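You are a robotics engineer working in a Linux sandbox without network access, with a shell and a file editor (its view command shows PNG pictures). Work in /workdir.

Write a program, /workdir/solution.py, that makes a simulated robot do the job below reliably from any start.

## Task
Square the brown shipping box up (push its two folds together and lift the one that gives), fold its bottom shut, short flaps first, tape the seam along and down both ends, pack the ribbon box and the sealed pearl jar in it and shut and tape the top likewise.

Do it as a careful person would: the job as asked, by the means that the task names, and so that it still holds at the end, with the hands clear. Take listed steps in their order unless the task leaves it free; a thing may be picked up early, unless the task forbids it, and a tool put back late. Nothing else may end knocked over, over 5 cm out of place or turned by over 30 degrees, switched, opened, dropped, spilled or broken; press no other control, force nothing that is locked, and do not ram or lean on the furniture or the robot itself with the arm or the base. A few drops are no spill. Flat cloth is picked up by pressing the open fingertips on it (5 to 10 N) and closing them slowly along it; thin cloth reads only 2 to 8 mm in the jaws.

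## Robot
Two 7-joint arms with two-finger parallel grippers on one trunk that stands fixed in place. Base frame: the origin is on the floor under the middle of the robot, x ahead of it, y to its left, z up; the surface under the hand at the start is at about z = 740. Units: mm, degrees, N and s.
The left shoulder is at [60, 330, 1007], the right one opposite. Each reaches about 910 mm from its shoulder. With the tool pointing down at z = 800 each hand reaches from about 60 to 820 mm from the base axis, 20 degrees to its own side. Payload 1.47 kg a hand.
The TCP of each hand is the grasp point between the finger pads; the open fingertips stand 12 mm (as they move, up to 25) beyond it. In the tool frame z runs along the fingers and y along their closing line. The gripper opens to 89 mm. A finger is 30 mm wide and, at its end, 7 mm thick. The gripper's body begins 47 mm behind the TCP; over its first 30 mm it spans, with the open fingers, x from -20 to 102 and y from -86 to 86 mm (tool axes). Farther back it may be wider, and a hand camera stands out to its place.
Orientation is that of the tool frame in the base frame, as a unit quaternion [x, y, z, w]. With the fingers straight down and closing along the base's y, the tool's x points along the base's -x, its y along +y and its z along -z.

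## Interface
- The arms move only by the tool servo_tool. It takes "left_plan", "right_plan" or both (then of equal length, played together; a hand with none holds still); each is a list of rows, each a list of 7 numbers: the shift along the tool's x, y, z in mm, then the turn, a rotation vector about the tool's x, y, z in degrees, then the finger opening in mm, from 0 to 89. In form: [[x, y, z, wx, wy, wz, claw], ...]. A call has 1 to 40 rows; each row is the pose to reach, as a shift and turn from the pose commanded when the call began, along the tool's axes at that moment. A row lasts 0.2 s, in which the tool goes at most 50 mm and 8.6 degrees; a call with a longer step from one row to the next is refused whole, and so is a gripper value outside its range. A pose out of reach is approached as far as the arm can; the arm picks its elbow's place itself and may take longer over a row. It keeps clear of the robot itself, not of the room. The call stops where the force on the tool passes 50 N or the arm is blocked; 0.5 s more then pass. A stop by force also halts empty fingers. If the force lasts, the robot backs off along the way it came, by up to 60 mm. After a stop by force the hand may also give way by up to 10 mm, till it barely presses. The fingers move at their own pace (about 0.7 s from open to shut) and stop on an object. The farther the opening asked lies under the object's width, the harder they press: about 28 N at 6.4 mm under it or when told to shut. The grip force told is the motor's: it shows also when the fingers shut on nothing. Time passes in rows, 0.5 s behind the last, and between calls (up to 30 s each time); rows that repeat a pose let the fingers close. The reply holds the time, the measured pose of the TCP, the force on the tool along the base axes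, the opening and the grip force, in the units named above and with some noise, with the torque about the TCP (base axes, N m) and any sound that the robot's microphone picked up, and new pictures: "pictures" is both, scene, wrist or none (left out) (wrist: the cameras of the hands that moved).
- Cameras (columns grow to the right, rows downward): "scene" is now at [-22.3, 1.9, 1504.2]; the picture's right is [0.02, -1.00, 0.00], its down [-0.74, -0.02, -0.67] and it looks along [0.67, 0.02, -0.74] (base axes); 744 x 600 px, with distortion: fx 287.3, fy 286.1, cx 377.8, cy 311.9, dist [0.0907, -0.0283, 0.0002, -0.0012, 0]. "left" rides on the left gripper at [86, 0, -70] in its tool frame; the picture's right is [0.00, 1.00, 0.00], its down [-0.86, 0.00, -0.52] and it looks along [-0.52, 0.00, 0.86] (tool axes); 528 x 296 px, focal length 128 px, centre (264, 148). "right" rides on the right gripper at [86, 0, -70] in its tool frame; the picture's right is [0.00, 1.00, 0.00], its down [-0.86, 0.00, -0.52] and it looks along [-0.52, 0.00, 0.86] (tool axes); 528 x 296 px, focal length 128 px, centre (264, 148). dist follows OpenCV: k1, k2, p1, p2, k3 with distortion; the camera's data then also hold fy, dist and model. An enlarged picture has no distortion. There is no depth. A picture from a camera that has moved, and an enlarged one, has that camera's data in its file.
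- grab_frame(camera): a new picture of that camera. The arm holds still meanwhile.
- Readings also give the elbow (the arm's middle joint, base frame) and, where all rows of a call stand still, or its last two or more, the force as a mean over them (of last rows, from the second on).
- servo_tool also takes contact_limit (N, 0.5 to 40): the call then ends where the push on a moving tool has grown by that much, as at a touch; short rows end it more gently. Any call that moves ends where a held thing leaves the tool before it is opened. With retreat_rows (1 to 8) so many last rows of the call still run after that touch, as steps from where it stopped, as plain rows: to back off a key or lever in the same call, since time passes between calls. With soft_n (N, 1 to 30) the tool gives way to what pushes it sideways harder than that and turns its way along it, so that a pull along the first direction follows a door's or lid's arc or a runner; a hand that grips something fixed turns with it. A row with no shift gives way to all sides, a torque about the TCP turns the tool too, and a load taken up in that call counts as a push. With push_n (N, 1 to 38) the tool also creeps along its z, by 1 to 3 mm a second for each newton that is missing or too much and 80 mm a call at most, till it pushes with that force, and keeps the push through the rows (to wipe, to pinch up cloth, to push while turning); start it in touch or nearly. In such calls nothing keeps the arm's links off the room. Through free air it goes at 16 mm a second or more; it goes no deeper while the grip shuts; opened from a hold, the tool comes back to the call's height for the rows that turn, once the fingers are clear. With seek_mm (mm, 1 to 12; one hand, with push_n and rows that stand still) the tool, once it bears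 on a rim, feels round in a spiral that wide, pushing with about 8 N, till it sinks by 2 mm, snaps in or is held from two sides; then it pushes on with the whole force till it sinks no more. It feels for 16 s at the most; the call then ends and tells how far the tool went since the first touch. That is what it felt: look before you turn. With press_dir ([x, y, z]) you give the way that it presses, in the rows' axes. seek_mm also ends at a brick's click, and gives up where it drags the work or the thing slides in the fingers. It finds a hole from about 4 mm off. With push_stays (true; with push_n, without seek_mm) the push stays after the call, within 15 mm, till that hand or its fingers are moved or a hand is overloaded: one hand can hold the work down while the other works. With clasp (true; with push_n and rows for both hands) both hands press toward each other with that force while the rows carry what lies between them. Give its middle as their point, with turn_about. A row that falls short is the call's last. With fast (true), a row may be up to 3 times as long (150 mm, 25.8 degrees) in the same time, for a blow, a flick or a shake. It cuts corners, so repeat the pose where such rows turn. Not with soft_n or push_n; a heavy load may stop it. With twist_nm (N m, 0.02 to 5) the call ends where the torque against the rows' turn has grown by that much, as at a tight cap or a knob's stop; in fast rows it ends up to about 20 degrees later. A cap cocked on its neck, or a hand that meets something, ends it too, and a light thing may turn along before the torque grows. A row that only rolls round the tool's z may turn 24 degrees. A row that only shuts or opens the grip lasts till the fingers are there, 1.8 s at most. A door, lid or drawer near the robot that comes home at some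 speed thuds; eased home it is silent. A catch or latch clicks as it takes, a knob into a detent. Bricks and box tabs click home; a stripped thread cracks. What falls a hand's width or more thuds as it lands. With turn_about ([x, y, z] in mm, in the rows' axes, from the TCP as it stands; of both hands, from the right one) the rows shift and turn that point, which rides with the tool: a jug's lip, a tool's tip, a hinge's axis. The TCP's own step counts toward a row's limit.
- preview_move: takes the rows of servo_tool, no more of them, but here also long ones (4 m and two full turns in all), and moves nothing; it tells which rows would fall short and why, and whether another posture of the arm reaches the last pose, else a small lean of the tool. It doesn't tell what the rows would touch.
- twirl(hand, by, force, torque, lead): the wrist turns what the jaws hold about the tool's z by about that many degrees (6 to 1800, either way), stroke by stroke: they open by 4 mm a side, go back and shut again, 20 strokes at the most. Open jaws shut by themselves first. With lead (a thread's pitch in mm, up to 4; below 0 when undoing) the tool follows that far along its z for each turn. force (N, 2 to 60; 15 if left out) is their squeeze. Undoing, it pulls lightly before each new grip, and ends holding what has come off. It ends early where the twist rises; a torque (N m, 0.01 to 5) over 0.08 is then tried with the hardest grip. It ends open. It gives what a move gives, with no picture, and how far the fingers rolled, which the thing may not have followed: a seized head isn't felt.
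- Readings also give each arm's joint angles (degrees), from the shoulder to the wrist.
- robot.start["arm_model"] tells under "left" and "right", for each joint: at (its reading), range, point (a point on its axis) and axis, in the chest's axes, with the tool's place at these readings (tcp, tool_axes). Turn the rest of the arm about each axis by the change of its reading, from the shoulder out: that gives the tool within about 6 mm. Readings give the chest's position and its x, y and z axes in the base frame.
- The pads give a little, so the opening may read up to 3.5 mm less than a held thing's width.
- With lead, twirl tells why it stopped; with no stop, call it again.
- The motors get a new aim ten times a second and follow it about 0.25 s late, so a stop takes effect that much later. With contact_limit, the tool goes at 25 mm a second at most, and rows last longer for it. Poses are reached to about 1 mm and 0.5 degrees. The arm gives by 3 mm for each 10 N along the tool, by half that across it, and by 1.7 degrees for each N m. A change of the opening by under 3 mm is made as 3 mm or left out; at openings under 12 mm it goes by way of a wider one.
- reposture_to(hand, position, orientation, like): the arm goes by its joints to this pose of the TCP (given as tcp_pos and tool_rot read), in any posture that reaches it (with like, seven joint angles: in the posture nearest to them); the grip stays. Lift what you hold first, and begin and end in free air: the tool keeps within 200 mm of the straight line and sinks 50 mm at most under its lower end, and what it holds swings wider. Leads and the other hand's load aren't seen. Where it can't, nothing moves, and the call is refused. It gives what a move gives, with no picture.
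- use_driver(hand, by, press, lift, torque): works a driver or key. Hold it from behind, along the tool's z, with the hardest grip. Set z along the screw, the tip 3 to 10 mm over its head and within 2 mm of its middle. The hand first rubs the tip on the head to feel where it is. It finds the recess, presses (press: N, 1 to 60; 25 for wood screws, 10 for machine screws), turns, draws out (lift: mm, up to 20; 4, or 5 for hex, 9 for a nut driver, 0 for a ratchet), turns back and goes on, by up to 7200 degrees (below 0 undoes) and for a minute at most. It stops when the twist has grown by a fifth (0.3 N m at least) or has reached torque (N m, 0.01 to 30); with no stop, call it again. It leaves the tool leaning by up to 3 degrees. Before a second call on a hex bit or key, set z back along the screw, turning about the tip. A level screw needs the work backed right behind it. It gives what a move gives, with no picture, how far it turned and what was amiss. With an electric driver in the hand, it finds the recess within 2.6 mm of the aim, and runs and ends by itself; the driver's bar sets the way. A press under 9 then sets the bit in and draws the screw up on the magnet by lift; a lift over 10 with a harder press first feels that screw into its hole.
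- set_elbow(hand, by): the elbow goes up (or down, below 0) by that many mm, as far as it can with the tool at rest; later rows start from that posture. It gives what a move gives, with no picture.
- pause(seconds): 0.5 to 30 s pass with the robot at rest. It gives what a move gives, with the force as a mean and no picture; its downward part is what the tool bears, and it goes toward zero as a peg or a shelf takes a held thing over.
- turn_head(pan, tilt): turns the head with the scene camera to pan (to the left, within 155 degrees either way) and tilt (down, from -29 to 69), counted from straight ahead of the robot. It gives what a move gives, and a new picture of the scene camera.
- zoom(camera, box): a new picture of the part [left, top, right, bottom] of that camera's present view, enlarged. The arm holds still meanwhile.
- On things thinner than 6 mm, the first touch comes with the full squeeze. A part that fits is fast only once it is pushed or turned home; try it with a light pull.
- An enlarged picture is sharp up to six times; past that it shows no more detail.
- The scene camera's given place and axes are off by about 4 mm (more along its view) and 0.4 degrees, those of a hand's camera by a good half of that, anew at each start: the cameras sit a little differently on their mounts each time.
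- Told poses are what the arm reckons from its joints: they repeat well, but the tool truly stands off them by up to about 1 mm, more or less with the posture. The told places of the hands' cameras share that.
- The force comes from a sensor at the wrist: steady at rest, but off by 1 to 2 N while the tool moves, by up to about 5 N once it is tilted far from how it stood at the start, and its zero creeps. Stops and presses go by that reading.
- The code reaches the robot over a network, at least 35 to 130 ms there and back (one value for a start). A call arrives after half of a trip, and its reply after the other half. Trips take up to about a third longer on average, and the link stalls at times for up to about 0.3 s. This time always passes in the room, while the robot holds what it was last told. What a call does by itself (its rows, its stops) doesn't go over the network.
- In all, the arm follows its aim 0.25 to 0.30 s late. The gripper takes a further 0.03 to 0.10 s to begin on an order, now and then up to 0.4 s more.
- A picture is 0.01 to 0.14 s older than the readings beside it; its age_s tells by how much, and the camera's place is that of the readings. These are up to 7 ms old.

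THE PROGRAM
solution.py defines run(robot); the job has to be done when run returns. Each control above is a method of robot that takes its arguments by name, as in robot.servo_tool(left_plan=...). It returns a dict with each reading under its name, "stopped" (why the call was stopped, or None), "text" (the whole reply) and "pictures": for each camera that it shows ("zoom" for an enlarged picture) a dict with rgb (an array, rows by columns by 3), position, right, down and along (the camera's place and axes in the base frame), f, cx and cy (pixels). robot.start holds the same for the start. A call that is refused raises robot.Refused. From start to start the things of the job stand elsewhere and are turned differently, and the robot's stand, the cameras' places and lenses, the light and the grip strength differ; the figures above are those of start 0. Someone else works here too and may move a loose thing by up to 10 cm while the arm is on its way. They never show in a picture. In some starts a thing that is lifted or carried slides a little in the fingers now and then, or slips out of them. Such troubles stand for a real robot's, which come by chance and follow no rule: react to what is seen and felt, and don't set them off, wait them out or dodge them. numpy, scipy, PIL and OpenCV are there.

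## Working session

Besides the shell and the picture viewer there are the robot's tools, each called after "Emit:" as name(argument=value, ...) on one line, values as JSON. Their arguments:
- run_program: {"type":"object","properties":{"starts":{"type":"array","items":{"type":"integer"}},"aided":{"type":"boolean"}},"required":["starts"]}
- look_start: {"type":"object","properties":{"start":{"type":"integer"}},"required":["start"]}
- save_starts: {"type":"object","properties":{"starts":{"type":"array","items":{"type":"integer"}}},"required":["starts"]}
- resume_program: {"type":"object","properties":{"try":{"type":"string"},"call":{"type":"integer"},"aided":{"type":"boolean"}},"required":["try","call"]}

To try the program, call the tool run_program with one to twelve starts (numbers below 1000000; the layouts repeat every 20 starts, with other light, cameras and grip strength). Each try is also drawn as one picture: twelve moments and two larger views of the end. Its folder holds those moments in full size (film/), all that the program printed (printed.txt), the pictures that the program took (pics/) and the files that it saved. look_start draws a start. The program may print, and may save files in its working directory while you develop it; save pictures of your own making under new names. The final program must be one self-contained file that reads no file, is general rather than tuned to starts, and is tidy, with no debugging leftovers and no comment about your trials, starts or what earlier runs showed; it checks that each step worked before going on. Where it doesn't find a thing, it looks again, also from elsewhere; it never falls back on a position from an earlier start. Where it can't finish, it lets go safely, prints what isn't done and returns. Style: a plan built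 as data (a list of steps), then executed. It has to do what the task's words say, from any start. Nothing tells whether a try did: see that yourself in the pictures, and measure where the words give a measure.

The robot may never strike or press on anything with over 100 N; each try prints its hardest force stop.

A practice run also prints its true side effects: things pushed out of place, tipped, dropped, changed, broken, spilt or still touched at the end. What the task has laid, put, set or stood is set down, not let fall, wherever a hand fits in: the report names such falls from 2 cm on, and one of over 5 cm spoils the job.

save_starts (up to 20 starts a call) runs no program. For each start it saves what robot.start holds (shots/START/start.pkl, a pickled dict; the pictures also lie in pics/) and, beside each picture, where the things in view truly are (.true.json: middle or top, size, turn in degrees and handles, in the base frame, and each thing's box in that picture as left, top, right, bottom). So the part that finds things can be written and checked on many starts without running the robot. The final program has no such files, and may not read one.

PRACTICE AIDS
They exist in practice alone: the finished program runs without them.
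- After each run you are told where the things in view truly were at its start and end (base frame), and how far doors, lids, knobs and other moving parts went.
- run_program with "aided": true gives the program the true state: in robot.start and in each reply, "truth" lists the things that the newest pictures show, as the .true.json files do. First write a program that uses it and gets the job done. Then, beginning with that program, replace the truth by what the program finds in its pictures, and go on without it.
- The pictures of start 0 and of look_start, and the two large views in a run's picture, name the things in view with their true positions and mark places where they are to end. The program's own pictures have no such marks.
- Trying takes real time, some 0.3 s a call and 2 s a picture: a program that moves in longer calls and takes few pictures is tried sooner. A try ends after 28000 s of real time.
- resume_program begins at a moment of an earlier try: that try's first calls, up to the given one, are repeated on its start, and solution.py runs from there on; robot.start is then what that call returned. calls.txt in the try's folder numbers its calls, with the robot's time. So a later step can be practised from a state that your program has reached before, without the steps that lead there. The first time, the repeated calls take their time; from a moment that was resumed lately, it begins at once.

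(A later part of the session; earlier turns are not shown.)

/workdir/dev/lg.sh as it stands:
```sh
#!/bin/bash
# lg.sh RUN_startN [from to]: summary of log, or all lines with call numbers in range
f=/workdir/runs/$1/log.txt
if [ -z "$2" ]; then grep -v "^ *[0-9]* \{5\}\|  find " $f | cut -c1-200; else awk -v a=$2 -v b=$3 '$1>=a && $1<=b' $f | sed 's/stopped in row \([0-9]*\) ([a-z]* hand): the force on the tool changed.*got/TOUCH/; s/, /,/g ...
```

Emit:
run_program(starts=[16,17,18,19,22,23,25,31,35,21], aided=true)

```text
start 16: the program ran to its end; ended at 835 s after 415 calls; force stops 1, the hardest at 59 N; side effects: none; picture: runs/049_start16/film.png
truly, at the start (base frame, mm): ribbon box middle [496.0, -120.0, 764.0], turned 36.0 degrees; brown shipping box inside top [309.0, 185.0, 813.0], turned -62.0 degrees; sealed pearl jar middle [639.0, -178.0, 771.0], turned -32.0 degrees; brown shipping box left wall middle [343.0, 237.0, 748.0], turned to 2.0 degrees (shut 90.0, open 0.0); brown shipping box left top flap middle [425.0, 280.0, 748.0], turned to 0.0 degrees (shut 90.0, open 0.0); brown shipping box front top flap middle [442.0, 255.0, 742.0], turned to 0.0 degrees (shut 90.0, open 0.0); brown shipping box back bottom flap middle [337.0, 41.0, 751.0], turned to 0.0 degrees (shut 90.0, open 0.0); brown shipping box left bottom flap middle [261.0, 194.0, 748.0], turned to 0.0 degrees (shut 90.0, open 0.0); brown shipping box back wall middle [422.0, 86.0, 751.0], turned to 178.0 degrees (shut 90.0, open 0.0); brown shipping box front bottom flap middle [272.0, 165.0, 742.0], turned to 0.0 degrees (shut 90.0, open 0.0); brown shipping box back top flap middle [508.0, 131.0, 751.0], turned to 0.0 degrees (shut 90.0, open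 0.0); yarn peg middle [445.0, -415.0, 789.0], turned 90.0 degrees; yarn peg middle [495.0, -415.0, 789.0], turned 90.0 degrees; yarn peg middle [395.0, -415.0, 789.0], turned 90.0 degrees; yarn peg middle [545.0, -415.0, 789.0], turned 90.0 degrees; leaflet middle [693.0, 132.0, 873.0], turned -86.0 degrees
truly, at the end (base frame, mm): brown shipping box middle [372.0, 209.0, 802.0], turned -11.0 degrees; yarn peg middle [395.0, -415.0, 789.0], turned 90.0 degrees; brown shipping box front top flap middle [366.0, 174.0, 863.0], turned to 90.4 degrees (shut 90.0, open 0.0); yarn peg middle [445.0, -415.0, 789.0], turned 90.0 degrees; yarn peg middle [495.0, -415.0, 789.0], turned 90.0 degrees; swift spindle middle [415.0, -467.0, 790.0], turned 90.0 degrees; brown shipping box left top flap middle [297.0, 152.0, 856.0], turned to 94.4 degrees (shut 90.0, open 0.0); yarn peg middle [545.0, -415.0, 789.0], turned 90.0 degrees; brown shipping box right top flap middle [427.0, 123.0, 858.0], turned to 91.1 degrees (shut 90.0, open 0.0); bearing ring middle [475.0, -467.0, 768.0], turned 90.0 degrees; brown shipping box back top flap middle [358.0, 101.0, 863.0], turned to 90.4 degrees (shut 90.0, open 0.0); peg block middle [470.0, -443.0, 752.0], turned -90.0 degrees; bearing ring middle [535.0, -467.0, 768.0], turned 90.0 degrees; red tape gun middle [570.0, 462.0, 769.0], turned -8.0 degrees; brown shipping box left wall middle [262.0, 157.0, 802.0], turned to 87.2 degrees (shut 90.0, open 0.0); brown shipping box right wall middle [462.0, 118.0, 802.0], turned to 87.2 degrees (shut 90.0, open 0.0)
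truly, parts that move: brown shipping box left wall turns from 90 (shut) to 0 (open) degrees: 2 at the start, 2 to 135 on the way, 87.2 at the end; brown shipping box left top flap turns from 90 (shut) to 0 (open) degrees: 0 at the start, 0 to 172 on the way, 94.4 at the end; brown shipping box front top flap turns from 90 (shut) to 0 (open) degrees: 0 at the start, -106.6 to 90.5 on the way, 90.4 at the end; brown shipping box back bottom flap turns from 90 (shut) to 0 (open) degrees: 0 at the start, 0 to 90.7 on the way, 90 at the end; brown shipping box left bottom flap turns from 90 (shut) to 0 (open) degrees: 0 at the start, 0 to 168.7 on the way, 89.7 at the end; brown shipping box back wall turns from 90 (shut) to 0 (open) degrees: 178 at the start, 45 to 178 on the way, 92.8 at the end; brown shipping box front bottom flap turns from 90 (shut) to 0 (open) degrees: 0 at the start, 0 to 90.7 on the way, 90 at the end; brown shipping box back top flap turns from 90 (shut) to 0 (open) degrees: 0 at the start, -110.3 to 90.4 on the way, 90.4 at the end
fold the top's short flaps: the right hand fell short of its place
The box is packed and taped.

start 17: the program ran to its end; ended at 112 s after 49 calls; force stops 0; side effects: none; picture: runs/049_start17/film.png
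truly, at the start (base frame, mm): ribbon box middle [548.0, -294.0, 764.0], turned -20.0 degrees; brown shipping box inside top [377.0, 53.0, 813.0], turned -109.0 degrees; sealed pearl jar middle [273.0, -249.0, 771.0], turned -127.0 degrees; brown shipping box left bottom flap middle [352.0, 94.0, 748.0], turned to 0.0 degrees (shut 90.0, open 0.0); brown shipping box left wall middle [439.0, 63.0, 748.0], turned to 2.0 degrees (shut 90.0, open 0.0); brown shipping box front bottom flap middle [338.0, 67.0, 742.0], turned to 0.0 degrees (shut 90.0, open 0.0); brown shipping box left top flap middle [526.0, 32.0, 748.0], turned to 0.0 degrees (shut 90.0, open 0.0); brown shipping box back bottom flap middle [292.0, -65.0, 751.0], turned to 0.0 degrees (shut 90.0, open 0.0); brown shipping box front top flap middle [520.0, 3.0, 742.0], turned to 0.0 degrees (shut 90.0, open 0.0); brown shipping box back top flap middle [473.0, -129.0, 751.0], turned to 0.0 degrees (shut 90.0, open 0.0); brown shipping box back wall middle [382.0, -97.0, 751.0], turned to 178.0 degrees (shut 90.0, open 0.0); yarn peg middle [395.0, -515.0, 789.0], turned 90.0 degrees; yarn peg middle [345.0, -515.0, 789.0], turned 90.0 degrees; yarn peg middle [445.0, -515.0, 789.0], turned 90.0 degrees; red tape gun middle [431.0, 335.0, 769.0], turned -13.0 degrees; yarn peg middle [495.0, -515.0, 789.0], turned 90.0 degrees
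truly, at the end (base frame, mm): brown shipping box middle [391.0, -21.0, 841.0], turned -92.0 degrees; ribbon box middle [548.0, -294.0, 764.0], turned -20.0 degrees; brown shipping box inside top [334.0, -89.0, 856.0], turned -92.0 degrees; sealed pearl jar middle [273.0, -249.0, 771.0], turned -127.0 degrees; brown shipping box left wall middle [389.0, -72.0, 941.0], turned to 78.2 degrees (shut 90.0, open 0.0); brown shipping box back wall middle [386.0, -164.0, 842.0], turned to 101.8 degrees (shut 90.0, open 0.0); brown shipping box left top flap middle [482.0, -76.0, 941.0], turned to 0.0 degrees (shut 90.0, open 0.0); brown shipping box left bottom flap middle [297.0, -69.0, 941.0], turned to 0.0 degrees (shut 90.0, open 0.0); brown shipping box back top flap middle [482.0, -168.0, 842.0], turned to 0.0 degrees (shut 90.0, open 0.0); brown shipping box back bottom flap middle [290.0, -161.0, 842.0], turned to 0.0 degrees (shut 90.0, open 0.0); red tape gun middle [431.0, 335.0, 769.0], turned -13.0 degrees; yarn peg middle [395.0, -515.0, 789.0], turned 90.0 degrees; yarn peg middle [345.0, -515.0, 789.0], turned 90.0 degrees; yarn peg middle [445.0, -515.0, 789.0], turned 90.0 degrees; yarn peg middle [495.0, -515.0, 789.0], turned 90.0 degrees; swift spindle middle [365.0, -567.0, 790.0], turned 90.0 degrees
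truly, parts that move: brown shipping box left bottom flap turns from 90 (shut) to 0 (open) degrees: 0 at the start, 0 to 0 on the way, 0 at the end; brown shipping box left wall turns from 90 (shut) to 0 (open) degrees: 2 at the start, 2 to 135 on the way, 78.2 at the end; brown shipping box front bottom flap turns from 90 (shut) to 0 (open) degrees: 0 at the start, 0 to 0 on the way, 0 at the end; brown shipping box left top flap turns from 90 (shut) to 0 (open) degrees: 0 at the start, 0 to 0 on the way, 0 at the end; brown shipping box back bottom flap turns from 90 (shut) to 0 (open) degrees: 0 at the start, 0 to 0 on the way, 0 at the end; brown shipping box front top flap turns from 90 (shut) to 0 (open) degrees: 0 at the start, 0 to 0 on the way, 0 at the end; brown shipping box back top flap turns from 90 (shut) to 0 (open) degrees: 0 at the start, 0 to 0 on the way, 0 at the end; brown shipping box back wall turns from 90 (shut) to 0 (open) degrees: 178 at the start, 45 to 178 on the way, 101.8 at the end
stand it bottom up: stopped in row 13 (left hand): the arm was blocked; the commanded pose is now the measured one
stand it bottom up: stopped in row 13 (left hand): the arm was blocked; the commanded pose is now the measured one
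stand it bottom up: stopped in row 13 (left hand): the arm was blocked; the commanded pose is now the measured one
Not done: stand it bottom up; fold the bottom's short flaps; fold the bottom's long flaps; tape the bottom; lay the box on its end; stand it upright; open its top wide; pack the ribbon box; pack the pearl jar; fold the top's short flaps; fold the top's long flaps; tape the top

start 18: the program ran to its end; ended at 134 s after 69 calls; force stops 0; side effects: none; picture: runs/049_start18/film.png
truly, at the start (base frame, mm): ribbon box middle [379.0, -177.0, 764.0], turned -88.0 degrees; brown shipping box inside top [415.0, 213.0, 813.0], turned -119.0 degrees; sealed pearl jar middle [261.0, -91.0, 771.0], turned -105.0 degrees; brown shipping box back top flap middle [479.0, 18.0, 751.0], turned to 0.0 degrees (shut 90.0, open 0.0); brown shipping box back wall middle [395.0, 64.0, 751.0], turned to 178.0 degrees (shut 90.0, open 0.0); red tape gun middle [474.0, 503.0, 769.0], turned 0.0 degrees; brown shipping box right bottom flap middle [300.0, 83.0, 744.0], turned to -0.0 degrees (shut 90.0, open 0.0); brown shipping box back bottom flap middle [311.0, 111.0, 751.0], turned to 0.0 degrees (shut 90.0, open 0.0); yarn peg middle [395.0, -365.0, 789.0], turned 90.0 degrees; yarn peg middle [345.0, -365.0, 789.0], turned 90.0 degrees; yarn peg middle [445.0, -365.0, 789.0], turned 90.0 degrees; brown shipping box front top flap middle [547.0, 140.0, 742.0], turned to 0.0 degrees (shut 90.0, open 0.0); yarn peg middle [495.0, -365.0, 789.0], turned 90.0 degrees; brown shipping box left top flap middle [558.0, 168.0, 748.0], turned to 0.0 degrees (shut 90.0, open 0.0); brown shipping box left wall middle [478.0, 213.0, 748.0], turned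 to 2.0 degrees (shut 90.0, open 0.0); brown shipping box front bottom flap middle [379.0, 234.0, 742.0], turned to 0.0 degrees (shut 90.0, open 0.0)
truly, at the end (base frame, mm): brown shipping box middle [388.0, 221.0, 742.0], turned -95.0 degrees; ribbon box middle [276.0, -254.0, 764.0], turned -87.0 degrees; brown shipping box inside top [333.0, 226.0, 813.0], turned -95.0 degrees; sealed pearl jar middle [261.0, -91.0, 771.0], turned -105.0 degrees; yarn peg middle [395.0, -365.0, 789.0], turned 90.0 degrees; yarn peg middle [345.0, -365.0, 789.0], turned 90.0 degrees; yarn peg middle [445.0, -365.0, 789.0], turned 90.0 degrees; yarn peg middle [495.0, -365.0, 789.0], turned 90.0 degrees; swift spindle middle [365.0, -417.0, 790.0], turned 90.0 degrees; bearing ring middle [425.0, -417.0, 768.0], turned 90.0 degrees; peg block middle [420.0, -393.0, 752.0], turned -90.0 degrees; bearing ring middle [485.0, -417.0, 768.0], turned 90.0 degrees; red tape gun middle [474.0, 503.0, 769.0], turned 0.0 degrees; brown shipping box left wall middle [391.0, 251.0, 748.0], turned to 2.0 degrees (shut 90.0, open 0.0); brown shipping box left bottom flap middle [299.0, 259.0, 748.0], turned to 0.0 degrees (shut 90.0, open 0.0); upper foot middle [400.0, -515.0, 753.0], turned -2.0 degrees
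truly, parts that move: brown shipping box back top flap turns from 90 (shut) to 0 (open) degrees: 0 at the start, 0 to 0 on the way, 0 at the end; brown shipping box back wall turns from 90 (shut) to 0 (open) degrees: 178 at the start, 178 to 178 on the way, 178 at the end; brown shipping box right bottom flap turns from 90 (shut) to 0 (open) degrees: -0 at the start, -0 to -0 on the way, -0 at the end; brown shipping box back bottom flap turns from 90 (shut) to 0 (open) degrees: 0 at the start, 0 to 0 on the way, 0 at the end; brown shipping box front top flap turns from 90 (shut) to 0 (open) degrees: 0 at the start, 0 to 0 on the way, 0 at the end; brown shipping box left top flap turns from 90 (shut) to 0 (open) degrees: 0 at the start, 0 to 0 on the way, 0 at the end; brown shipping box left wall turns from 90 (shut) to 0 (open) degrees: 2 at the start, 2 to 2 on the way, 2 at the end; brown shipping box front bottom flap turns from 90 (shut) to 0 (open) degrees: 0 at the start, 0 to 0 on the way, 0 at the end
square the box up: the flat box has been moved
square the box up: the flat box has been moved
square the box up: the flat box has been moved
Not done: square the box up; stand it bottom up; fold the bottom's short flaps; fold the bottom's long flaps; tape the bottom; lay the box on its end; stand it upright; open its top wide; pack the ribbon box; pack the pearl jar; fold the top's short flaps; fold the top's long flaps; tape the top

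start 19: the program ran to its end; ended at 755 s after 370 calls; force stops 0; side effects: none; picture: runs/049_start19/film.png
truly, at the start (base frame, mm): ribbon box middle [569.0, -135.0, 764.0], turned 55.0 degrees; brown shipping box inside top [454.0, 225.0, 813.0], turned -106.0 degrees; sealed pearl jar middle [389.0, -103.0, 771.0], turned -136.0 degrees; red tape gun middle [536.0, 442.0, 769.0], turned -1.0 degrees; brown shipping box left bottom flap middle [426.0, 264.0, 748.0], turned to 0.0 degrees (shut 90.0, open 0.0); brown shipping box left wall middle [515.0, 239.0, 748.0], turned to 2.0 degrees (shut 90.0, open 0.0); brown shipping box front bottom flap middle [414.0, 236.0, 742.0], turned to 0.0 degrees (shut 90.0, open 0.0); brown shipping box left top flap middle [604.0, 215.0, 748.0], turned to 0.0 degrees (shut 90.0, open 0.0); brown shipping box front top flap middle [600.0, 185.0, 742.0], turned to 0.0 degrees (shut 90.0, open 0.0); brown shipping box back wall middle [469.0, 76.0, 751.0], turned to 178.0 degrees (shut 90.0, open 0.0); brown shipping box back bottom flap middle [376.0, 102.0, 751.0], turned to 0.0 degrees (shut 90.0, open 0.0); brown shipping box back top flap middle [562.0, 50.0, 751.0], turned to 0.0 degrees (shut 90.0, open 0.0)
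truly, at the end (base frame, mm): brown shipping box middle [445.0, 186.0, 802.0], turned -3.0 degrees; yarn peg middle [445.0, -415.0, 789.0], turned 90.0 degrees; yarn peg middle [495.0, -415.0, 789.0], turned 90.0 degrees; brown shipping box front top flap middle [443.0, 150.0, 863.0], turned to 90.3 degrees (shut 90.0, open 0.0); swift spindle middle [465.0, -467.0, 790.0], turned 90.0 degrees; yarn peg middle [545.0, -415.0, 789.0], turned 90.0 degrees; brown shipping box left top flap middle [378.0, 119.0, 858.0], turned to 91.5 degrees (shut 90.0, open 0.0); yarn peg middle [595.0, -415.0, 789.0], turned 90.0 degrees; red tape gun middle [540.0, 439.0, 769.0], turned -1.0 degrees; bearing ring middle [525.0, -467.0, 768.0], turned 90.0 degrees; brown shipping box right top flap middle [510.0, 109.0, 859.0], turned to 90.4 degrees (shut 90.0, open 0.0); peg block middle [520.0, -443.0, 752.0], turned -90.0 degrees; brown shipping box back top flap middle [445.0, 78.0, 863.0], turned to 90.3 degrees (shut 90.0, open 0.0); brown shipping box left wall middle [342.0, 120.0, 802.0], turned to 87.2 degrees (shut 90.0, open 0.0); bearing ring middle [585.0, -467.0, 768.0], turned 90.0 degrees
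truly, parts that move: brown shipping box left bottom flap turns from 90 (shut) to 0 (open) degrees: 0 at the start, 0 to 167.9 on the way, 89.7 at the end; brown shipping box left wall turns from 90 (shut) to 0 (open) degrees: 2 at the start, 2 to 135 on the way, 87.2 at the end; brown shipping box front bottom flap turns from 90 (shut) to 0 (open) degrees: 0 at the start, 0 to 90.4 on the way, 90 at the end; brown shipping box left top flap turns from 90 (shut) to 0 (open) degrees: 0 at the start, 0 to 167.7 on the way, 91.5 at the end; brown shipping box front top flap turns from 90 (shut) to 0 (open) degrees: 0 at the start, -105.9 to 90.4 on the way, 90.3 at the end; brown shipping box back wall turns from 90 (shut) to 0 (open) degrees: 178 at the start, 45 to 178 on the way, 92.8 at the end; brown shipping box back bottom flap turns from 90 (shut) to 0 (open) degrees: 0 at the start, 0 to 90.5 on the way, 90 at the end; brown shipping box back top flap turns from 90 (shut) to 0 (open) degrees: 0 at the start, -110.6 to 90.4 on the way, 90.3 at the end
The box is packed and taped.

start 22: the program ran to its end; ended at 801 s after 386 calls; force stops 0; side effects: none; picture: runs/049_start22/film.png
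truly, at the start (base frame, mm): brown shipping box middle [407.0, 60.0, 742.0], turned -76.0 degrees; ribbon box middle [612.0, -236.0, 764.0], turned -152.0 degrees; brown shipping box inside top [354.0, 47.0, 813.0], turned -76.0 degrees; sealed pearl jar middle [419.0, -247.0, 771.0], turned -1.0 degrees; brown shipping box left top flap middle [490.0, 111.0, 748.0], turned to 0.0 degrees (shut 90.0, open 0.0); red tape gun middle [545.0, 354.0, 769.0], turned -27.0 degrees; brown shipping box front top flap middle [501.0, 82.0, 742.0], turned to 0.0 degrees (shut 90.0, open 0.0); brown shipping box left wall middle [400.0, 89.0, 748.0], turned to 2.0 degrees (shut 90.0, open 0.0); yarn peg middle [445.0, -465.0, 789.0], turned 90.0 degrees; yarn peg middle [495.0, -465.0, 789.0], turned 90.0 degrees; yarn peg middle [545.0, -465.0, 789.0], turned 90.0 degrees; yarn peg middle [595.0, -465.0, 789.0], turned 90.0 degrees; brown shipping box back wall middle [440.0, -76.0, 751.0], turned to 178.0 degrees (shut 90.0, open 0.0); brown shipping box back bottom flap middle [346.0, -99.0, 751.0], turned to 0.0 degrees (shut 90.0, open 0.0); brown shipping box left bottom flap middle [310.0, 67.0, 748.0], turned to 0.0 degrees (shut 90.0, open 0.0); swift spindle middle [465.0, -517.0, 790.0], turned 90.0 degrees
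truly, at the end (base frame, mm): brown shipping box middle [444.0, 139.0, 802.0], turned -2.0 degrees; yarn peg middle [445.0, -465.0, 789.0], turned 90.0 degrees; yarn peg middle [495.0, -465.0, 789.0], turned 90.0 degrees; yarn peg middle [545.0, -465.0, 789.0], turned 90.0 degrees; brown shipping box front top flap middle [443.0, 103.0, 863.0], turned to 90.3 degrees (shut 90.0, open 0.0); swift spindle middle [465.0, -517.0, 790.0], turned 90.0 degrees; red tape gun middle [551.0, 355.0, 769.0], turned -28.0 degrees; yarn peg middle [595.0, -465.0, 789.0], turned 90.0 degrees; brown shipping box left top flap middle [379.0, 70.0, 859.0], turned to 90.1 degrees (shut 90.0, open 0.0); bearing ring middle [525.0, -517.0, 768.0], turned 90.0 degrees; peg block middle [520.0, -492.0, 752.0], turned -90.0 degrees
truly, parts that move: brown shipping box left top flap turns from 90 (shut) to 0 (open) degrees: 0 at the start, 0 to 163.5 on the way, 90.1 at the end; brown shipping box front top flap turns from 90 (shut) to 0 (open) degrees: 0 at the start, -110.3 to 90.4 on the way, 90.3 at the end; brown shipping box left wall turns from 90 (shut) to 0 (open) degrees: 2 at the start, 2 to 135 on the way, 87.2 at the end; brown shipping box back wall turns from 90 (shut) to 0 (open) degrees: 178 at the start, 45 to 178 on the way, 92.8 at the end; brown shipping box back bottom flap turns from 90 (shut) to 0 (open) degrees: 0 at the start, 0 to 90.4 on the way, 90 at the end; brown shipping box left bottom flap turns from 90 (shut) to 0 (open) degrees: 0 at the start, 0 to 169.1 on the way, 89.7 at the end; brown shipping box back top flap turns from 90 (shut) to 0 (open) degrees: 0 at the start, -105.9 to 90.4 on the way, 90.3 at the end; brown shipping box front bottom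 flap turns from 90 (shut) to 0 (open) degrees: 0 at the start, 0 to 90.3 on the way, 90 at the end
The box is packed and taped.

start 23: the program ran to its end; ended at 791 s after 388 calls; force stops 0; side effects: none; picture: runs/049_start23/film.png
truly, at the start (base frame, mm): ribbon box middle [504.0, -194.0, 764.0], turned -106.0 degrees; brown shipping box inside top [461.0, 219.0, 813.0], turned -133.0 degrees; sealed pearl jar middle [407.0, -154.0, 771.0], turned 76.0 degrees; brown shipping box back top flap middle [477.0, 13.0, 751.0], turned to 0.0 degrees (shut 90.0, open 0.0); brown shipping box right wall middle [386.0, 56.0, 744.0], turned to 2.0 degrees (shut 90.0, open 0.0); brown shipping box back wall middle [407.0, 79.0, 751.0], turned to 178.0 degrees (shut 90.0, open 0.0); brown shipping box right bottom flap middle [318.0, 119.0, 744.0], turned to -0.0 degrees (shut 90.0, open 0.0); brown shipping box back bottom flap middle [336.0, 144.0, 751.0], turned to 0.0 degrees (shut 90.0, open 0.0); brown shipping box front top flap middle [572.0, 116.0, 742.0], turned to 0.0 degrees (shut 90.0, open 0.0); brown shipping box left top flap middle [590.0, 141.0, 748.0], turned to 0.0 degrees (shut 90.0, open 0.0); red tape gun middle [504.0, 416.0, 769.0], turned -15.0 degrees; brown shipping box left wall middle [522.0, 204.0, 748.0], turned to 2.0 degrees (shut 90.0, open 0.0)
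truly, at the end (base frame, mm): brown shipping box middle [441.0, 143.0, 802.0], turned -3.0 degrees; yarn peg middle [445.0, -465.0, 789.0], turned 90.0 degrees; yarn peg middle [495.0, -465.0, 789.0], turned 90.0 degrees; red tape gun middle [504.0, 405.0, 769.0], turned -16.0 degrees; yarn peg middle [545.0, -465.0, 789.0], turned 90.0 degrees; brown shipping box front top flap middle [439.0, 107.0, 863.0], turned to 90.3 degrees (shut 90.0, open 0.0); swift spindle middle [465.0, -517.0, 790.0], turned 90.0 degrees; yarn peg middle [595.0, -465.0, 789.0], turned 90.0 degrees; brown shipping box left top flap middle [375.0, 76.0, 859.0], turned to 90.9 degrees (shut 90.0, open 0.0); bearing ring middle [525.0, -517.0, 768.0], turned 90.0 degrees; peg block middle [520.0, -492.0, 752.0], turned -90.0 degrees; brown shipping box right top flap middle [507.0, 67.0, 859.0], turned to 90.8 degrees (shut 90.0, open 0.0)
truly, parts that move: brown shipping box back top flap turns from 90 (shut) to 0 (open) degrees: 0 at the start, -111.4 to 90.4 on the way, 90.4 at the end; brown shipping box right wall turns from 90 (shut) to 0 (open) degrees: 2 at the start, 2 to 135 on the way, 87.2 at the end; brown shipping box back wall turns from 90 (shut) to 0 (open) degrees: 178 at the start, 45 to 178 on the way, 92.8 at the end; brown shipping box right bottom flap turns from 90 (shut) to 0 (open) degrees: -0 at the start, -0 to 165.3 on the way, 89.7 at the end; brown shipping box back bottom flap turns from 90 (shut) to 0 (open) degrees: 0 at the start, 0 to 90.5 on the way, 90 at the end; brown shipping box front top flap turns from 90 (shut) to 0 (open) degrees: 0 at the start, -104.2 to 90.4 on the way, 90.3 at the end; brown shipping box left top flap turns from 90 (shut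) to 0 (open) degrees: 0 at the start, 0 to 166.5 on the way, 90.9 at the end; brown shipping box left wall turns from 90 (shut) to 0 (open) degrees: 2 at the start, 2 to 135 on the way, 87.2 at the end
The box is packed and taped.

start 25: the program ran to its end; ended at 774 s after 390 calls; force stops 0; side effects: none; picture: runs/049_start25/film.png
truly, at the start (base frame, mm): ribbon box middle [616.0, -207.0, 764.0], turned -133.0 degrees; brown shipping box inside top [491.0, 203.0, 813.0], turned -101.0 degrees; sealed pearl jar middle [455.0, -149.0, 771.0], turned 49.0 degrees; upper foot middle [500.0, -565.0, 753.0], turned -2.0 degrees; swift spindle middle [465.0, -467.0, 790.0], turned 90.0 degrees; lower foot middle [500.0, -755.0, 753.0], turned -90.0 degrees; bearing ring middle [525.0, -467.0, 768.0], turned 90.0 degrees; yarn peg middle [495.0, -415.0, 789.0], turned 90.0 degrees; yarn peg middle [445.0, -415.0, 789.0], turned 90.0 degrees; bearing ring middle [585.0, -467.0, 768.0], turned 90.0 degrees; yarn peg middle [545.0, -415.0, 789.0], turned 90.0 degrees; peg block middle [520.0, -443.0, 752.0], turned -90.0 degrees; yarn peg middle [595.0, -415.0, 789.0], turned 90.0 degrees; brown shipping box left bottom flap middle [460.0, 240.0, 748.0], turned to 0.0 degrees (shut 90.0, open 0.0); brown shipping box front bottom flap middle [450.0, 211.0, 742.0], turned to 0.0 degrees (shut 90.0, open 0.0); brown shipping box left wall middle [551.0, 222.0, 748.0], turned to 2.0 degrees (shut 90.0, open 0.0)
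truly, at the end (base frame, mm): brown shipping box middle [442.0, 158.0, 802.0], turned -2.0 degrees; yarn peg middle [445.0, -415.0, 789.0], turned 90.0 degrees; yarn peg middle [495.0, -415.0, 789.0], turned 90.0 degrees; swift spindle middle [465.0, -467.0, 790.0], turned 90.0 degrees; yarn peg middle [545.0, -415.0, 789.0], turned 90.0 degrees; brown shipping box front top flap middle [440.0, 122.0, 863.0], turned to 90.3 degrees (shut 90.0, open 0.0); red tape gun middle [514.0, 413.0, 769.0], turned -10.0 degrees; yarn peg middle [595.0, -415.0, 789.0], turned 90.0 degrees; brown shipping box left top flap middle [376.0, 90.0, 859.0], turned to 90.7 degrees (shut 90.0, open 0.0); bearing ring middle [525.0, -467.0, 768.0], turned 90.0 degrees; peg block middle [520.0, -443.0, 752.0], turned -90.0 degrees; brown shipping box right top flap middle [508.0, 82.0, 859.0], turned to 90.6 degrees (shut 90.0, open 0.0); bearing ring middle [585.0, -467.0, 768.0], turned 90.0 degrees; brown shipping box back top flap middle [444.0, 50.0, 863.0], turned to 90.4 degrees (shut 90.0, open 0.0)
truly, parts that move: brown shipping box left bottom flap turns from 90 (shut) to 0 (open) degrees: 0 at the start, 0 to 169.3 on the way, 89.7 at the end; brown shipping box front bottom flap turns from 90 (shut) to 0 (open) degrees: 0 at the start, -0.8 to 90.5 on the way, 90 at the end; brown shipping box left wall turns from 90 (shut) to 0 (open) degrees: 2 at the start, 2 to 135 on the way, 87.2 at the end; brown shipping box back bottom flap turns from 90 (shut) to 0 (open) degrees: 0 at the start, -0.8 to 90.6 on the way, 90 at the end; brown shipping box right wall turns from 90 (shut) to 0 (open) degrees: 2 at the start, 2 to 135 on the way, 87.2 at the end; brown shipping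 box back wall turns from 90 (shut) to 0 (open) degrees: 178 at the start, 45 to 178 on the way, 92.8 at the end; brown shipping box right top flap turns from 90 (shut) to 0 (open) degrees: -0 at the start, -0 to 166.5 on the way, 90.6 at the end; brown shipping box left top flap turns from 90 (shut) to 0 (open) degrees: 0 at the start, 0 to 166.3 on the way, 90.7 at the end
pack the ribbon box: stopped in row 11 (right hand): the held thing left the tool; the commanded pose is now the measured one
The box is packed and taped.

start 31: the program ran to its end; ended at 802 s after 395 calls; force stops 0; side effects: none; picture: runs/049_start31/film.png
truly, at the start (base frame, mm): ribbon box middle [557.0, -145.0, 764.0], turned 115.0 degrees; brown shipping box inside top [473.0, 194.0, 813.0], turned -127.0 degrees; sealed pearl jar middle [410.0, -176.0, 771.0], turned -151.0 degrees; swift spindle middle [415.0, -467.0, 790.0], turned 90.0 degrees; yarn peg middle [395.0, -415.0, 789.0], turned 90.0 degrees; yarn peg middle [445.0, -415.0, 789.0], turned 90.0 degrees; upper foot middle [450.0, -565.0, 753.0], turned -2.0 degrees; bearing ring middle [475.0, -467.0, 768.0], turned 90.0 degrees; yarn peg middle [495.0, -415.0, 789.0], turned 90.0 degrees; peg block middle [470.0, -442.0, 752.0], turned -90.0 degrees; bearing ring middle [535.0, -467.0, 768.0], turned 90.0 degrees; yarn peg middle [545.0, -415.0, 789.0], turned 90.0 degrees; brown shipping box left bottom flap middle [461.0, 241.0, 748.0], turned to 0.0 degrees (shut 90.0, open 0.0); brown shipping box front bottom flap middle [440.0, 219.0, 742.0], turned to 0.0 degrees (shut 90.0, open 0.0); lower foot middle [450.0, -755.0, 753.0], turned -90.0 degrees; brown shipping box back bottom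 flap middle [355.0, 107.0, 751.0], turned to 0.0 degrees (shut 90.0, open 0.0)
truly, at the end (base frame, mm): brown shipping box middle [440.0, 176.0, 802.0], turned -1.0 degrees; yarn peg middle [395.0, -415.0, 789.0], turned 90.0 degrees; yarn peg middle [445.0, -415.0, 789.0], turned 90.0 degrees; yarn peg middle [495.0, -415.0, 789.0], turned 90.0 degrees; swift spindle middle [415.0, -467.0, 790.0], turned 90.0 degrees; brown shipping box front top flap middle [439.0, 140.0, 863.0], turned to 90.3 degrees (shut 90.0, open 0.0); red tape gun middle [467.0, 429.0, 769.0], turned -13.0 degrees; yarn peg middle [545.0, -415.0, 789.0], turned 90.0 degrees; bearing ring middle [475.0, -467.0, 768.0], turned 90.0 degrees; brown shipping box left top flap middle [376.0, 107.0, 859.0], turned to 90.3 degrees (shut 90.0, open 0.0); peg block middle [470.0, -442.0, 752.0], turned -90.0 degrees; bearing ring middle [535.0, -467.0, 768.0], turned 90.0 degrees; brown shipping box right top flap middle [508.0, 101.0, 858.0], turned to 91.0 degrees (shut 90.0, open 0.0); brown shipping box back top flap middle [444.0, 68.0, 863.0], turned to 90.4 degrees (shut 90.0, open 0.0); brown shipping box left wall middle [340.0, 106.0, 802.0], turned to 87.2 degrees (shut 90.0, open 0.0); upper foot middle [450.0, -565.0, 753.0], turned -2.0 degrees
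truly, parts that move: brown shipping box left bottom flap turns from 90 (shut) to 0 (open) degrees: 0 at the start, 0 to 167.9 on the way, 89.7 at the end; brown shipping box front bottom flap turns from 90 (shut) to 0 (open) degrees: 0 at the start, 0 to 90.4 on the way, 90 at the end; brown shipping box back bottom flap turns from 90 (shut) to 0 (open) degrees: 0 at the start, 0 to 90.4 on the way, 90 at the end; brown shipping box left wall turns from 90 (shut) to 0 (open) degrees: 2 at the start, 2 to 135 on the way, 87.2 at the end; brown shipping box right top flap turns from 90 (shut) to 0 (open) degrees: -0 at the start, -0 to 91.1 on the way, 91 at the end; brown shipping box back top flap turns from 90 (shut) to 0 (open) degrees: 0 at the start, -107.6 to 90.4 on the way, 90.4 at the end; brown shipping box right wall turns from 90 (shut) to 0 (open) degrees: 2 at the start, 2 to 135 on the way, 87.2 at the end; brown shipping box back wall turns from 90 (shut) to 0 (open) degrees: 178 at the start, 45 to 178 on the way, 92.8 at the end
pack the pearl jar: stopped in row 4 (right hand): the held thing left the tool; the commanded pose is now the measured one
The box is packed and taped.

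start 35: the program ran to its end; ended at 158 s after 75 calls; force stops 0; side effects: none; picture: runs/049_start35/film.png
truly, at the start (base frame, mm): ribbon box middle [486.0, -239.0, 764.0], turned 160.0 degrees; brown shipping box inside top [333.0, 106.0, 813.0], turned -63.0 degrees; sealed pearl jar middle [391.0, -340.0, 771.0], turned -67.0 degrees; brown shipping box left top flap middle [451.0, 199.0, 748.0], turned to 0.0 degrees (shut 90.0, open 0.0); brown shipping box left wall middle [368.0, 157.0, 748.0], turned to 2.0 degrees (shut 90.0, open 0.0); brown shipping box front top flap middle [468.0, 174.0, 742.0], turned to 0.0 degrees (shut 90.0, open 0.0); brown shipping box back bottom flap middle [358.0, -38.0, 751.0], turned to 0.0 degrees (shut 90.0, open 0.0); red tape gun middle [401.0, 340.0, 769.0], turned -3.0 degrees; brown shipping box left bottom flap middle [286.0, 116.0, 748.0], turned to 0.0 degrees (shut 90.0, open 0.0); brown shipping box back top flap middle [531.0, 49.0, 751.0], turned to 0.0 degrees (shut 90.0, open 0.0); brown shipping box back wall middle [444.0, 5.0, 751.0], turned to 178.0 degrees (shut 90.0, open 0.0); brown shipping box front bottom flap middle [296.0, 87.0, 742.0], turned to 0.0 degrees (shut 90.0, open 0.0); yarn peg middle [395.0, -515.0, 789.0], turned 90.0 degrees; yarn peg middle [445.0, -515.0, 789.0], turned 90.0 degrees; yarn peg middle [345.0, -515.0, 789.0], turned 90.0 degrees; yarn peg middle [495.0, -515.0, 789.0], turned 90.0 degrees
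truly, at the end (base frame, mm): brown shipping box middle [418.0, 154.0, 841.0], turned -90.0 degrees; ribbon box middle [486.0, -239.0, 764.0], turned 160.0 degrees; brown shipping box inside top [363.0, 84.0, 856.0], turned -90.0 degrees; sealed pearl jar middle [391.0, -340.0, 771.0], turned -67.0 degrees; brown shipping box left wall middle [418.0, 103.0, 941.0], turned to 78.0 degrees (shut 90.0, open 0.0); brown shipping box left bottom flap middle [325.0, 103.0, 941.0], turned to 0.0 degrees (shut 90.0, open 0.0); red tape gun middle [401.0, 340.0, 769.0], turned -3.0 degrees; brown shipping box left top flap middle [510.0, 103.0, 941.0], turned to 0.0 degrees (shut 90.0, open 0.0); yarn peg middle [395.0, -515.0, 789.0], turned 90.0 degrees; brown shipping box front bottom flap middle [321.0, 154.0, 841.0], turned to 0.0 degrees (shut 90.0, open 0.0); yarn peg middle [345.0, -515.0, 789.0], turned 90.0 degrees; yarn peg middle [445.0, -515.0, 789.0], turned 90.0 degrees; yarn peg middle [495.0, -515.0, 789.0], turned 90.0 degrees; brown shipping box front top flap middle [514.0, 154.0, 841.0], turned to 0.1 degrees (shut 90.0, open 0.0); swift spindle middle [365.0, -567.0, 790.0], turned 90.0 degrees; bearing ring middle [425.0, -567.0, 768.0], turned 90.0 degrees
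truly, parts that move: brown shipping box left top flap turns from 90 (shut) to 0 (open) degrees: 0 at the start, 0 to 0 on the way, 0 at the end; brown shipping box left wall turns from 90 (shut) to 0 (open) degrees: 2 at the start, 2 to 135 on the way, 78 at the end; brown shipping box front top flap turns from 90 (shut) to 0 (open) degrees: 0 at the start, 0 to 0.1 on the way, 0.1 at the end; brown shipping box back bottom flap turns from 90 (shut) to 0 (open) degrees: 0 at the start, 0 to 0 on the way, 0 at the end; brown shipping box left bottom flap turns from 90 (shut) to 0 (open) degrees: 0 at the start, 0 to 0 on the way, 0 at the end; brown shipping box back top flap turns from 90 (shut) to 0 (open) degrees: 0 at the start, 0 to 0 on the way, 0 at the end; brown shipping box back wall turns from 90 (shut) to 0 (open) degrees: 178 at the start, 45 to 178 on the way, 102 at the end; brown shipping box front bottom flap turns from 90 (shut) to 0 (open) degrees: 0 at the start, 0 to 0 on the way, 0 at the end
stand it bottom up: stopped in row 5 (left hand): the arm was blocked; the commanded pose is now the measured one
stand it bottom up: stopped in row 2 (left hand): the arm was blocked (forearm on something outside); the commanded pose is now the measured one
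stand it bottom up: stopped in row 5 (left hand): the arm was blocked (forearm on something outside); the commanded pose is now the measured one
Not done: stand it bottom up; fold the bottom's short flaps; fold the bottom's long flaps; tape the bottom; lay the box on its end; stand it upright; open its top wide; pack the ribbon box; pack the pearl jar; fold the top's short flaps; fold the top's long flaps; tape the top

start 21: the program ran to its end; ended at 822 s after 401 calls; force stops 1, the hardest at 56 N; side effects: none; picture: runs/049_start21/film.png
truly, at the start (base frame, mm): ribbon box middle [604.0, -175.0, 764.0], turned -46.0 degrees; brown shipping box inside top [362.0, 77.0, 813.0], turned -95.0 degrees; sealed pearl jar middle [429.0, -229.0, 771.0], turned 58.0 degrees; brown shipping box left wall middle [419.0, 102.0, 748.0], turned to 2.0 degrees (shut 90.0, open 0.0); brown shipping box left top flap middle [511.0, 93.0, 748.0], turned to 0.0 degrees (shut 90.0, open 0.0); brown shipping box front top flap middle [512.0, 63.0, 742.0], turned to 0.0 degrees (shut 90.0, open 0.0); brown shipping box left bottom flap middle [327.0, 110.0, 748.0], turned to 0.0 degrees (shut 90.0, open 0.0); brown shipping box front bottom flap middle [320.0, 81.0, 742.0], turned to 0.0 degrees (shut 90.0, open 0.0); brown shipping box back wall middle [403.0, -68.0, 751.0], turned to 178.0 degrees (shut 90.0, open 0.0); brown shipping box back top flap middle [499.0, -77.0, 751.0], turned to 0.0 degrees (shut 90.0, open 0.0); leaflet middle [695.0, 146.0, 873.0], turned -94.0 degrees; brown shipping box back bottom flap middle [307.0, -59.0, 751.0], turned to 0.0 degrees (shut 90.0, open 0.0); yarn peg middle [445.0, -415.0, 789.0], turned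 90.0 degrees; yarn peg middle [395.0, -415.0, 789.0], turned 90.0 degrees; yarn peg middle [495.0, -415.0, 789.0], turned 90.0 degrees; yarn peg middle [545.0, -415.0, 789.0], turned 90.0 degrees
truly, at the end (base frame, mm): brown shipping box middle [374.0, 196.0, 802.0], turned -9.0 degrees; yarn peg middle [395.0, -415.0, 789.0], turned 90.0 degrees; yarn peg middle [445.0, -415.0, 789.0], turned 90.0 degrees; brown shipping box front top flap middle [368.0, 161.0, 863.0], turned to 90.4 degrees (shut 90.0, open 0.0); yarn peg middle [495.0, -415.0, 789.0], turned 90.0 degrees; swift spindle middle [415.0, -467.0, 790.0], turned 90.0 degrees; yarn peg middle [545.0, -415.0, 789.0], turned 90.0 degrees; brown shipping box left top flap middle [300.0, 137.0, 856.0], turned to 94.4 degrees (shut 90.0, open 0.0); bearing ring middle [475.0, -467.0, 768.0], turned 90.0 degrees; brown shipping box right top flap middle [430.0, 113.0, 859.0], turned to 91.0 degrees (shut 90.0, open 0.0); red tape gun middle [519.0, 471.0, 769.0], turned -16.0 degrees; peg block middle [470.0, -442.0, 752.0], turned -90.0 degrees; brown shipping box back top flap middle [363.0, 89.0, 863.0], turned to 90.4 degrees (shut 90.0, open 0.0); bearing ring middle [535.0, -467.0, 768.0], turned 90.0 degrees; brown shipping box left wall middle [265.0, 141.0, 802.0], turned to 87.2 degrees (shut 90.0, open 0.0); brown shipping box right wall middle [466.0, 108.0, 802.0], turned to 87.2 degrees (shut 90.0, open 0.0)
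truly, parts that move: brown shipping box left wall turns from 90 (shut) to 0 (open) degrees: 2 at the start, 2 to 135 on the way, 87.2 at the end; brown shipping box left top flap turns from 90 (shut) to 0 (open) degrees: 0 at the start, 0 to 172 on the way, 94.4 at the end; brown shipping box front top flap turns from 90 (shut) to 0 (open) degrees: 0 at the start, -107.3 to 90.5 on the way, 90.4 at the end; brown shipping box left bottom flap turns from 90 (shut) to 0 (open) degrees: 0 at the start, 0 to 169.2 on the way, 89.7 at the end; brown shipping box front bottom flap turns from 90 (shut) to 0 (open) degrees: 0 at the start, 0 to 90.6 on the way, 90 at the end; brown shipping box back wall turns from 90 (shut) to 0 (open) degrees: 178 at the start, 45 to 178 on the way, 92.8 at the end; brown shipping box back top flap turns from 90 (shut) to 0 (open) degrees: 0 at the start, -110.2 to 90.4 on the way, 90.4 at the end; brown shipping box back bottom flap turns from 90 (shut) to 0 (open) degrees: 0 at the start, 0 to 90.7 on the way, 90 at the end
fold the top's short flaps: stopped in row 21 (left hand): the force on the tool passed its limit at 56 N (the readings are from after the stop); the commanded pose is now the measured one
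The box is packed and taped.
```

```bash
cd /workdir && dev/lg.sh 049_start17 | cut -c1-150; dev/lg.sh 049_start17 33 42; echo; dev/lg.sh 049_start35 | cut -c1-150;  dev/lg.sh 049_start35 44 76 | grep -v "roll:5[56]\|zoom"; echo; dev/lg.sh 049_start18 | cut -c1-150; grep "find flat" runs/049_start18/log.txt
```

```text
   0 == 0 get ready t=0
  11 == 1 square the box up t=20
  12   layout 190.0 655.0 () (([385.0, -15.0], 0), (0, 60))
  22   layout 190.0 655.0 () ('stay', (0, 60))
  37   box 104.0 (85198, [389.2, -90.4], (-2.3), (11.0), [-3.0, -72.0, -2.0, -43.0]) true [388.5, -92.5, 841.5] -92.0 lw=78
  37 == 2 stand it bottom up t=87
  38   box 104.0 (86703, [389.4, -90.3], (-2.2), (11.1), [-0.0, -34.0, -8.0, -45.0]) true [388.5, -92.5, 841.5] -92.0 lw=78
  39 !! FAILED stopped in row 13 (left hand): the arm was blocked; the commanded pose is now the measured one [('turn_box', 1140), ('move_box', 1127),
  41 == 2 stand it bottom up t=95
  42   box 104.0 (85749, [389.4, -90.6], (-2.3), (11.0), [106.0, 159.0, 95.0, 3.0]) true [388.5, -92.5, 841.5] -92.0 lw=78
  42   box 131.0 (82618, [362.5, -72.0], (-1.5), (2.3), [55.0, 6.0, 5.0, 15.0]) true [388.5, -92.5, 841.5] -92.0 lw=78
  43 !! FAILED stopped in row 13 (left hand): the arm was blocked; the commanded pose is now the measured one [('turn_box', 1140), ('move_box', 1127),
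  45 == 2 stand it bottom up t=104
  46   box 104.0 (86753, [389.4, -90.0], (-2.2), (10.9), [0.0, 2.0, -3.0, 1.0]) true [388.5, -92.5, 841.5] -92.0 lw=78
  46   box 131.0 (82397, [362.5, -71.7], (-1.5), (2.3), [55.0, 6.0, 33.0, 15.0]) true [388.5, -92.5, 841.5] -92.0 lw=78
  47 !! FAILED stopped in row 13 (left hand): the arm was blocked; the commanded pose is now the measured one [('turn_box', 1140), ('move_box', 1127),
 33 square:536 l[390,13,966] F[0.4,0.1,0.0] w0.0 r[383,-232,788] F[-0.2,0.0,0.9] w0.0 
 34 square:537 l[391,13,1006] F[0.2,0.2,0.1] w0.0 r[381,-252,918] F[0.0,-0.2,0.8] w0.0 
 35 park:186 l[391,13,1050] F[0.3,0.1,0.2] w0.0 r[382,-251,1050] F[0.0,0.0,1.0] w0.0 
 36 park:188 l[380,400,1130] F[0.2,0.0,0.0] w0.0 r[380,-330,1130] F[-0.1,0.0,-0.2] w0.0 
 37 zoom scene ['box_view:1041','zoom:456'] 
 37 box 104.0 (85198,[389.2,-90.4],(-2.3),(11.0),[-3.0,-72.0,-2.0,-43.0]) true [388.5,-92.5,841.5] -92.0 lw=78
 37 == 2 stand it bottom up t=87
 38 zoom scene ['box_view:1041','zoom:456'] 
 38 box 104.0 (86703,[389.4,-90.3],(-2.2),(11.1),[-0.0,-34.0,-8.0,-45.0]) true [388.5,-92.5,841.5] -92.0 lw=78
 39 approach:170 l[379,74,1005] F[0.2,0.0,0.4] w0.0 r[363,-248,1004] F[-0.5,1.0,0.6] w0.0 stopped in row 13 (left hand): the arm was blocked; the commanded pose is now the measured one 
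 39 !! FAILED stopped in row 13 (left hand): the arm was blocked; the commanded pose is now the measured one [('turn_box',1140),('move_box',1127),('roll',557),('approach',170),('go',161),('w
 40 park:186 l[379,74,1049] F[0.0,0.1,0.0] w0.0 r[363,-247,1050] F[-0.4,0.3,0.1] w0.0 
 41 park:188 l[380,400,1131] F[0.3,0.3,0.0] w0.0 r[380,-331,1130] F[-0.3,0.1,-0.1] w0.0 
 41 == 2 stand it bottom up t=95
 42 zoom scene ['box_view:1041','zoom:456'] 
 42 box 104.0 (85749,[389.4,-90.6],(-2.3),(11.0),[106.0,159.0,95.0,3.0]) true [388.5,-92.5,841.5] -92.0 lw=78
 42 box 131.0 (82618,[362.5,-72.0],(-1.5),(2.3),[55.0,6.0,5.0,15.0]) true [388.5,-92.5,841.5] -92.0 lw=78

   0 == 0 get ready t=0
  11 == 1 square the box up t=20
  12   layout 190.0 605.0 () (([340.0, 0.0], 0), (-40, 60))
  22   layout 190.0 605.0 () (([340.0, 0.0], 0), (-40, 60))
  32   layout 190.0 605.0 () ('stay', (-40, 80))
  47   box 104.0 (89115, [347.6, -72.7], (0.8), (10.7), [6.0, 202.0, -0.0, 5.0]) true [343.5, -76.0, 841.5] -90.0 lw=78
  47 == 2 stand it bottom up t=108
  48   box 104.0 (88864, [347.6, -72.6], (0.6), (10.7), [-39.0, 0.0, -0.0, 10.0]) true [343.5, -76.0, 841.5] -90.0 lw=78
  62   box 104.0 (105850, [415.6, 81.4], (0.1), (10.3), [-0.0, 0.0, -1.0, 0.0]) true None -90.0 lw=78
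  65 !! FAILED stopped in row 5 (left hand): the arm was blocked; the commanded pose is now the measured one [('turn_box', 1140), ('move_box', 1127), 
  66 == 2 stand it bottom up t=142
  67 !! FAILED stopped in row 2 (left hand): the arm was blocked (forearm on something outside); the commanded pose is now the measured one [('turn_bo
  69 == 2 stand it bottom up t=148
  70   box 104.0 (105944, [414.9, 81.3], (0.2), (10.4), [0.0, 0.0, -1.0, 4.0]) true None -90.0 lw=78
  70   box 131.0 None true None -90.0 lw=78
  73 !! FAILED stopped in row 5 (left hand): the arm was blocked (forearm on something outside); the commanded pose is now the measured one [('turn_bo
 44 square:537 l[302,29,1006] F[-0.2,-0.3,0.4] w0.0 r[309,-236,918] F[-0.7,-0.8,-2.7] w0.0 
 45 park:186 l[302,29,1050] F[0.0,0.1,0.6] w0.0 r[308,-235,1051] F[-1.1,-1.3,-2.1] w0.0 
 46 park:188 l[380,400,1131] F[0.3,-0.3,-0.2] w0.0 r[381,-330,1130] F[-0.6,-0.2,0.2] w0.0 
 47 box 104.0 (89115,[347.6,-72.7],(0.8),(10.7),[6.0,202.0,-0.0,5.0]) true [343.5,-76.0,841.5] -90.0 lw=78
 47 == 2 stand it bottom up t=108
 48 box 104.0 (88864,[347.6,-72.6],(0.6),(10.7),[-39.0,0.0,-0.0,10.0]) true [343.5,-76.0,841.5] -90.0 lw=78
 49 approach:170 l[347,87,1004] F[-0.1,-0.2,0.7] w0.0 r[349,-232,1006] F[-0.6,-0.9,-3.0] w0.0 
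 59 roll:570 l[421,206,868] F[-0.2,-0.3,0.5] w0.0 r[422,-46,868] F[-0.9,-1.1,-3.3] w0.0 
 60 roll:571 l[380,401,1130] F[0.1,-0.1,0.0] w0.0 r[379,-330,1131] F[-0.2,-0.2,0.1] w0.0 
 61 reposture_to ['park:191','reposture:195'] 
 62 box 104.0 (105850,[415.6,81.4],(0.1),(10.3),[-0.0,0.0,-1.0,0.0]) true None -90.0 lw=78
 63 approach:170 l[394,239,1004] F[-0.4,-0.2,0.8] w0.0 r[396,-78,1004] F[-1.7,-0.7,-3.0] w0.0 
 65 !! FAILED stopped in row 5 (left hand): the arm was blocked; the commanded pose is now the measured one [('turn_box',1140),('move_box',1127),('roll',558),('go',161),('work',157)]
 66 park:186 l[394,228,906] F[-0.2,-0.1,0.6] w0.0 r[396,-65,909] F[-1.6,-1.1,-3.3] w0.0 stopped in row 1 (left hand): the arm was blocked (forearm on something outside); the commanded pose i
 66 == 2 stand it bottom up t=142
 67 park:186 l[392,227,909] F[-0.5,-0.4,0.1] w0.0 r[397,-65,914] F[-1.5,-1.1,-3.2] w0.0 stopped in row 2 (left hand): the arm was blocked (forearm on something outside); the commanded pose i
 67 !! FAILED stopped in row 2 (left hand): the arm was blocked (forearm on something outside); the commanded pose is now the measured one [('turn_box',1135),('look_at_box',1059),('park',186
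 68 park:186 l[392,228,1050] F[-0.3,0.2,0.3] w0.0 r[397,-63,1048] F[-1.6,-1.1,-3.8] w0.0 
 69 park:188 l[380,400,1130] F[0.2,-0.1,0.0] w0.0 r[380,-330,1130] F[-0.4,-0.2,-0.2] w0.0 
 69 == 2 stand it bottom up t=148
 70 box 104.0 (105944,[414.9,81.3],(0.2),(10.4),[0.0,0.0,-1.0,4.0]) true None -90.0 lw=78
 70 box 131.0 None true None -90.0 lw=78
 71 approach:170 l[394,239,1004] F[-0.4,-0.2,0.4] w0.0 r[396,-78,1004] F[-2.0,-1.1,-3.0] w0.0 
 73 !! FAILED stopped in row 5 (left hand): the arm was blocked (forearm on something outside); the commanded pose is now the measured one [('turn_box',1140),('move_box',1127),('roll',558),(
 74 park:186 l[394,230,1050] F[-0.2,-0.3,0.5] w0.0 r[395,-64,1053] F[-1.4,-1.1,-3.3] w0.0 
 75 park:188 l[380,401,1129] F[0.0,0.0,-0.1] w0.0 r[380,-331,1129] F[-0.5,0.6,-0.1] w0.0 

   0 == 0 get ready t=0
  11 == 1 square the box up t=21
  12   layout 190.0 485.0 () None
  12   layout 190.0 485.0 ('ribbon box',) (([400.0, 135.0], 0), (0, 140))
  28   layout 190.0 495.0 () (([340.0, 150.0], 5), (-20, 140))
  38   layout 190.0 400.0 () None
  38   layout 190.0 400.0 ('ribbon box',) (([385.0, 150.0], -10), (0, 140))
  54   layout 190.0 405.0 () (([385.0, 150.0], -5), (-20, 140))
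  64   layout 190.0 400.0 () ('stay', (-20, 140))
  65 !! FAILED the flat box has been moved [('square_up', 1119)]
  65 == 1 square the box up t=132
  66   layout 190.0 405.0 () ('stay', (-20, 140))
  67 !! FAILED the flat box has been moved [('square_up', 1119)]
  67 == 1 square the box up t=132
  68   layout 190.0 405.0 () ('stay', (-20, 140))
  69 !! FAILED the flat box has been moved [('square_up', 1119)]
  12   find flat box ([429.9, 126.2], -28) ('err', [0.8, 1.1], (0.6))
  28   find flat box ([430.0, 126.4], -28) ('err', [0.8, 1.3], (0.6))
  38   find flat box ([353.5, 148.7], 0) ('err', [-0.5, -2.3], (0.4))
  54   find flat box ([353.6, 149.3], 0) ('err', [-0.4, -1.7], (0.5))
  64   find flat box ([381.4, 150.9], -5) ('err', [-0.3, -0.6], (0.4))
  65   find flat box None 
  66   find flat box ([381.1, 151.0], -5) ('err', [-0.6, -0.4], (0.4))
  67   find flat box None 
  68   find flat box ([381.2, 150.1], -5) ('err', [-0.5, -1.4], (0.4))
  69   find flat box None 
```

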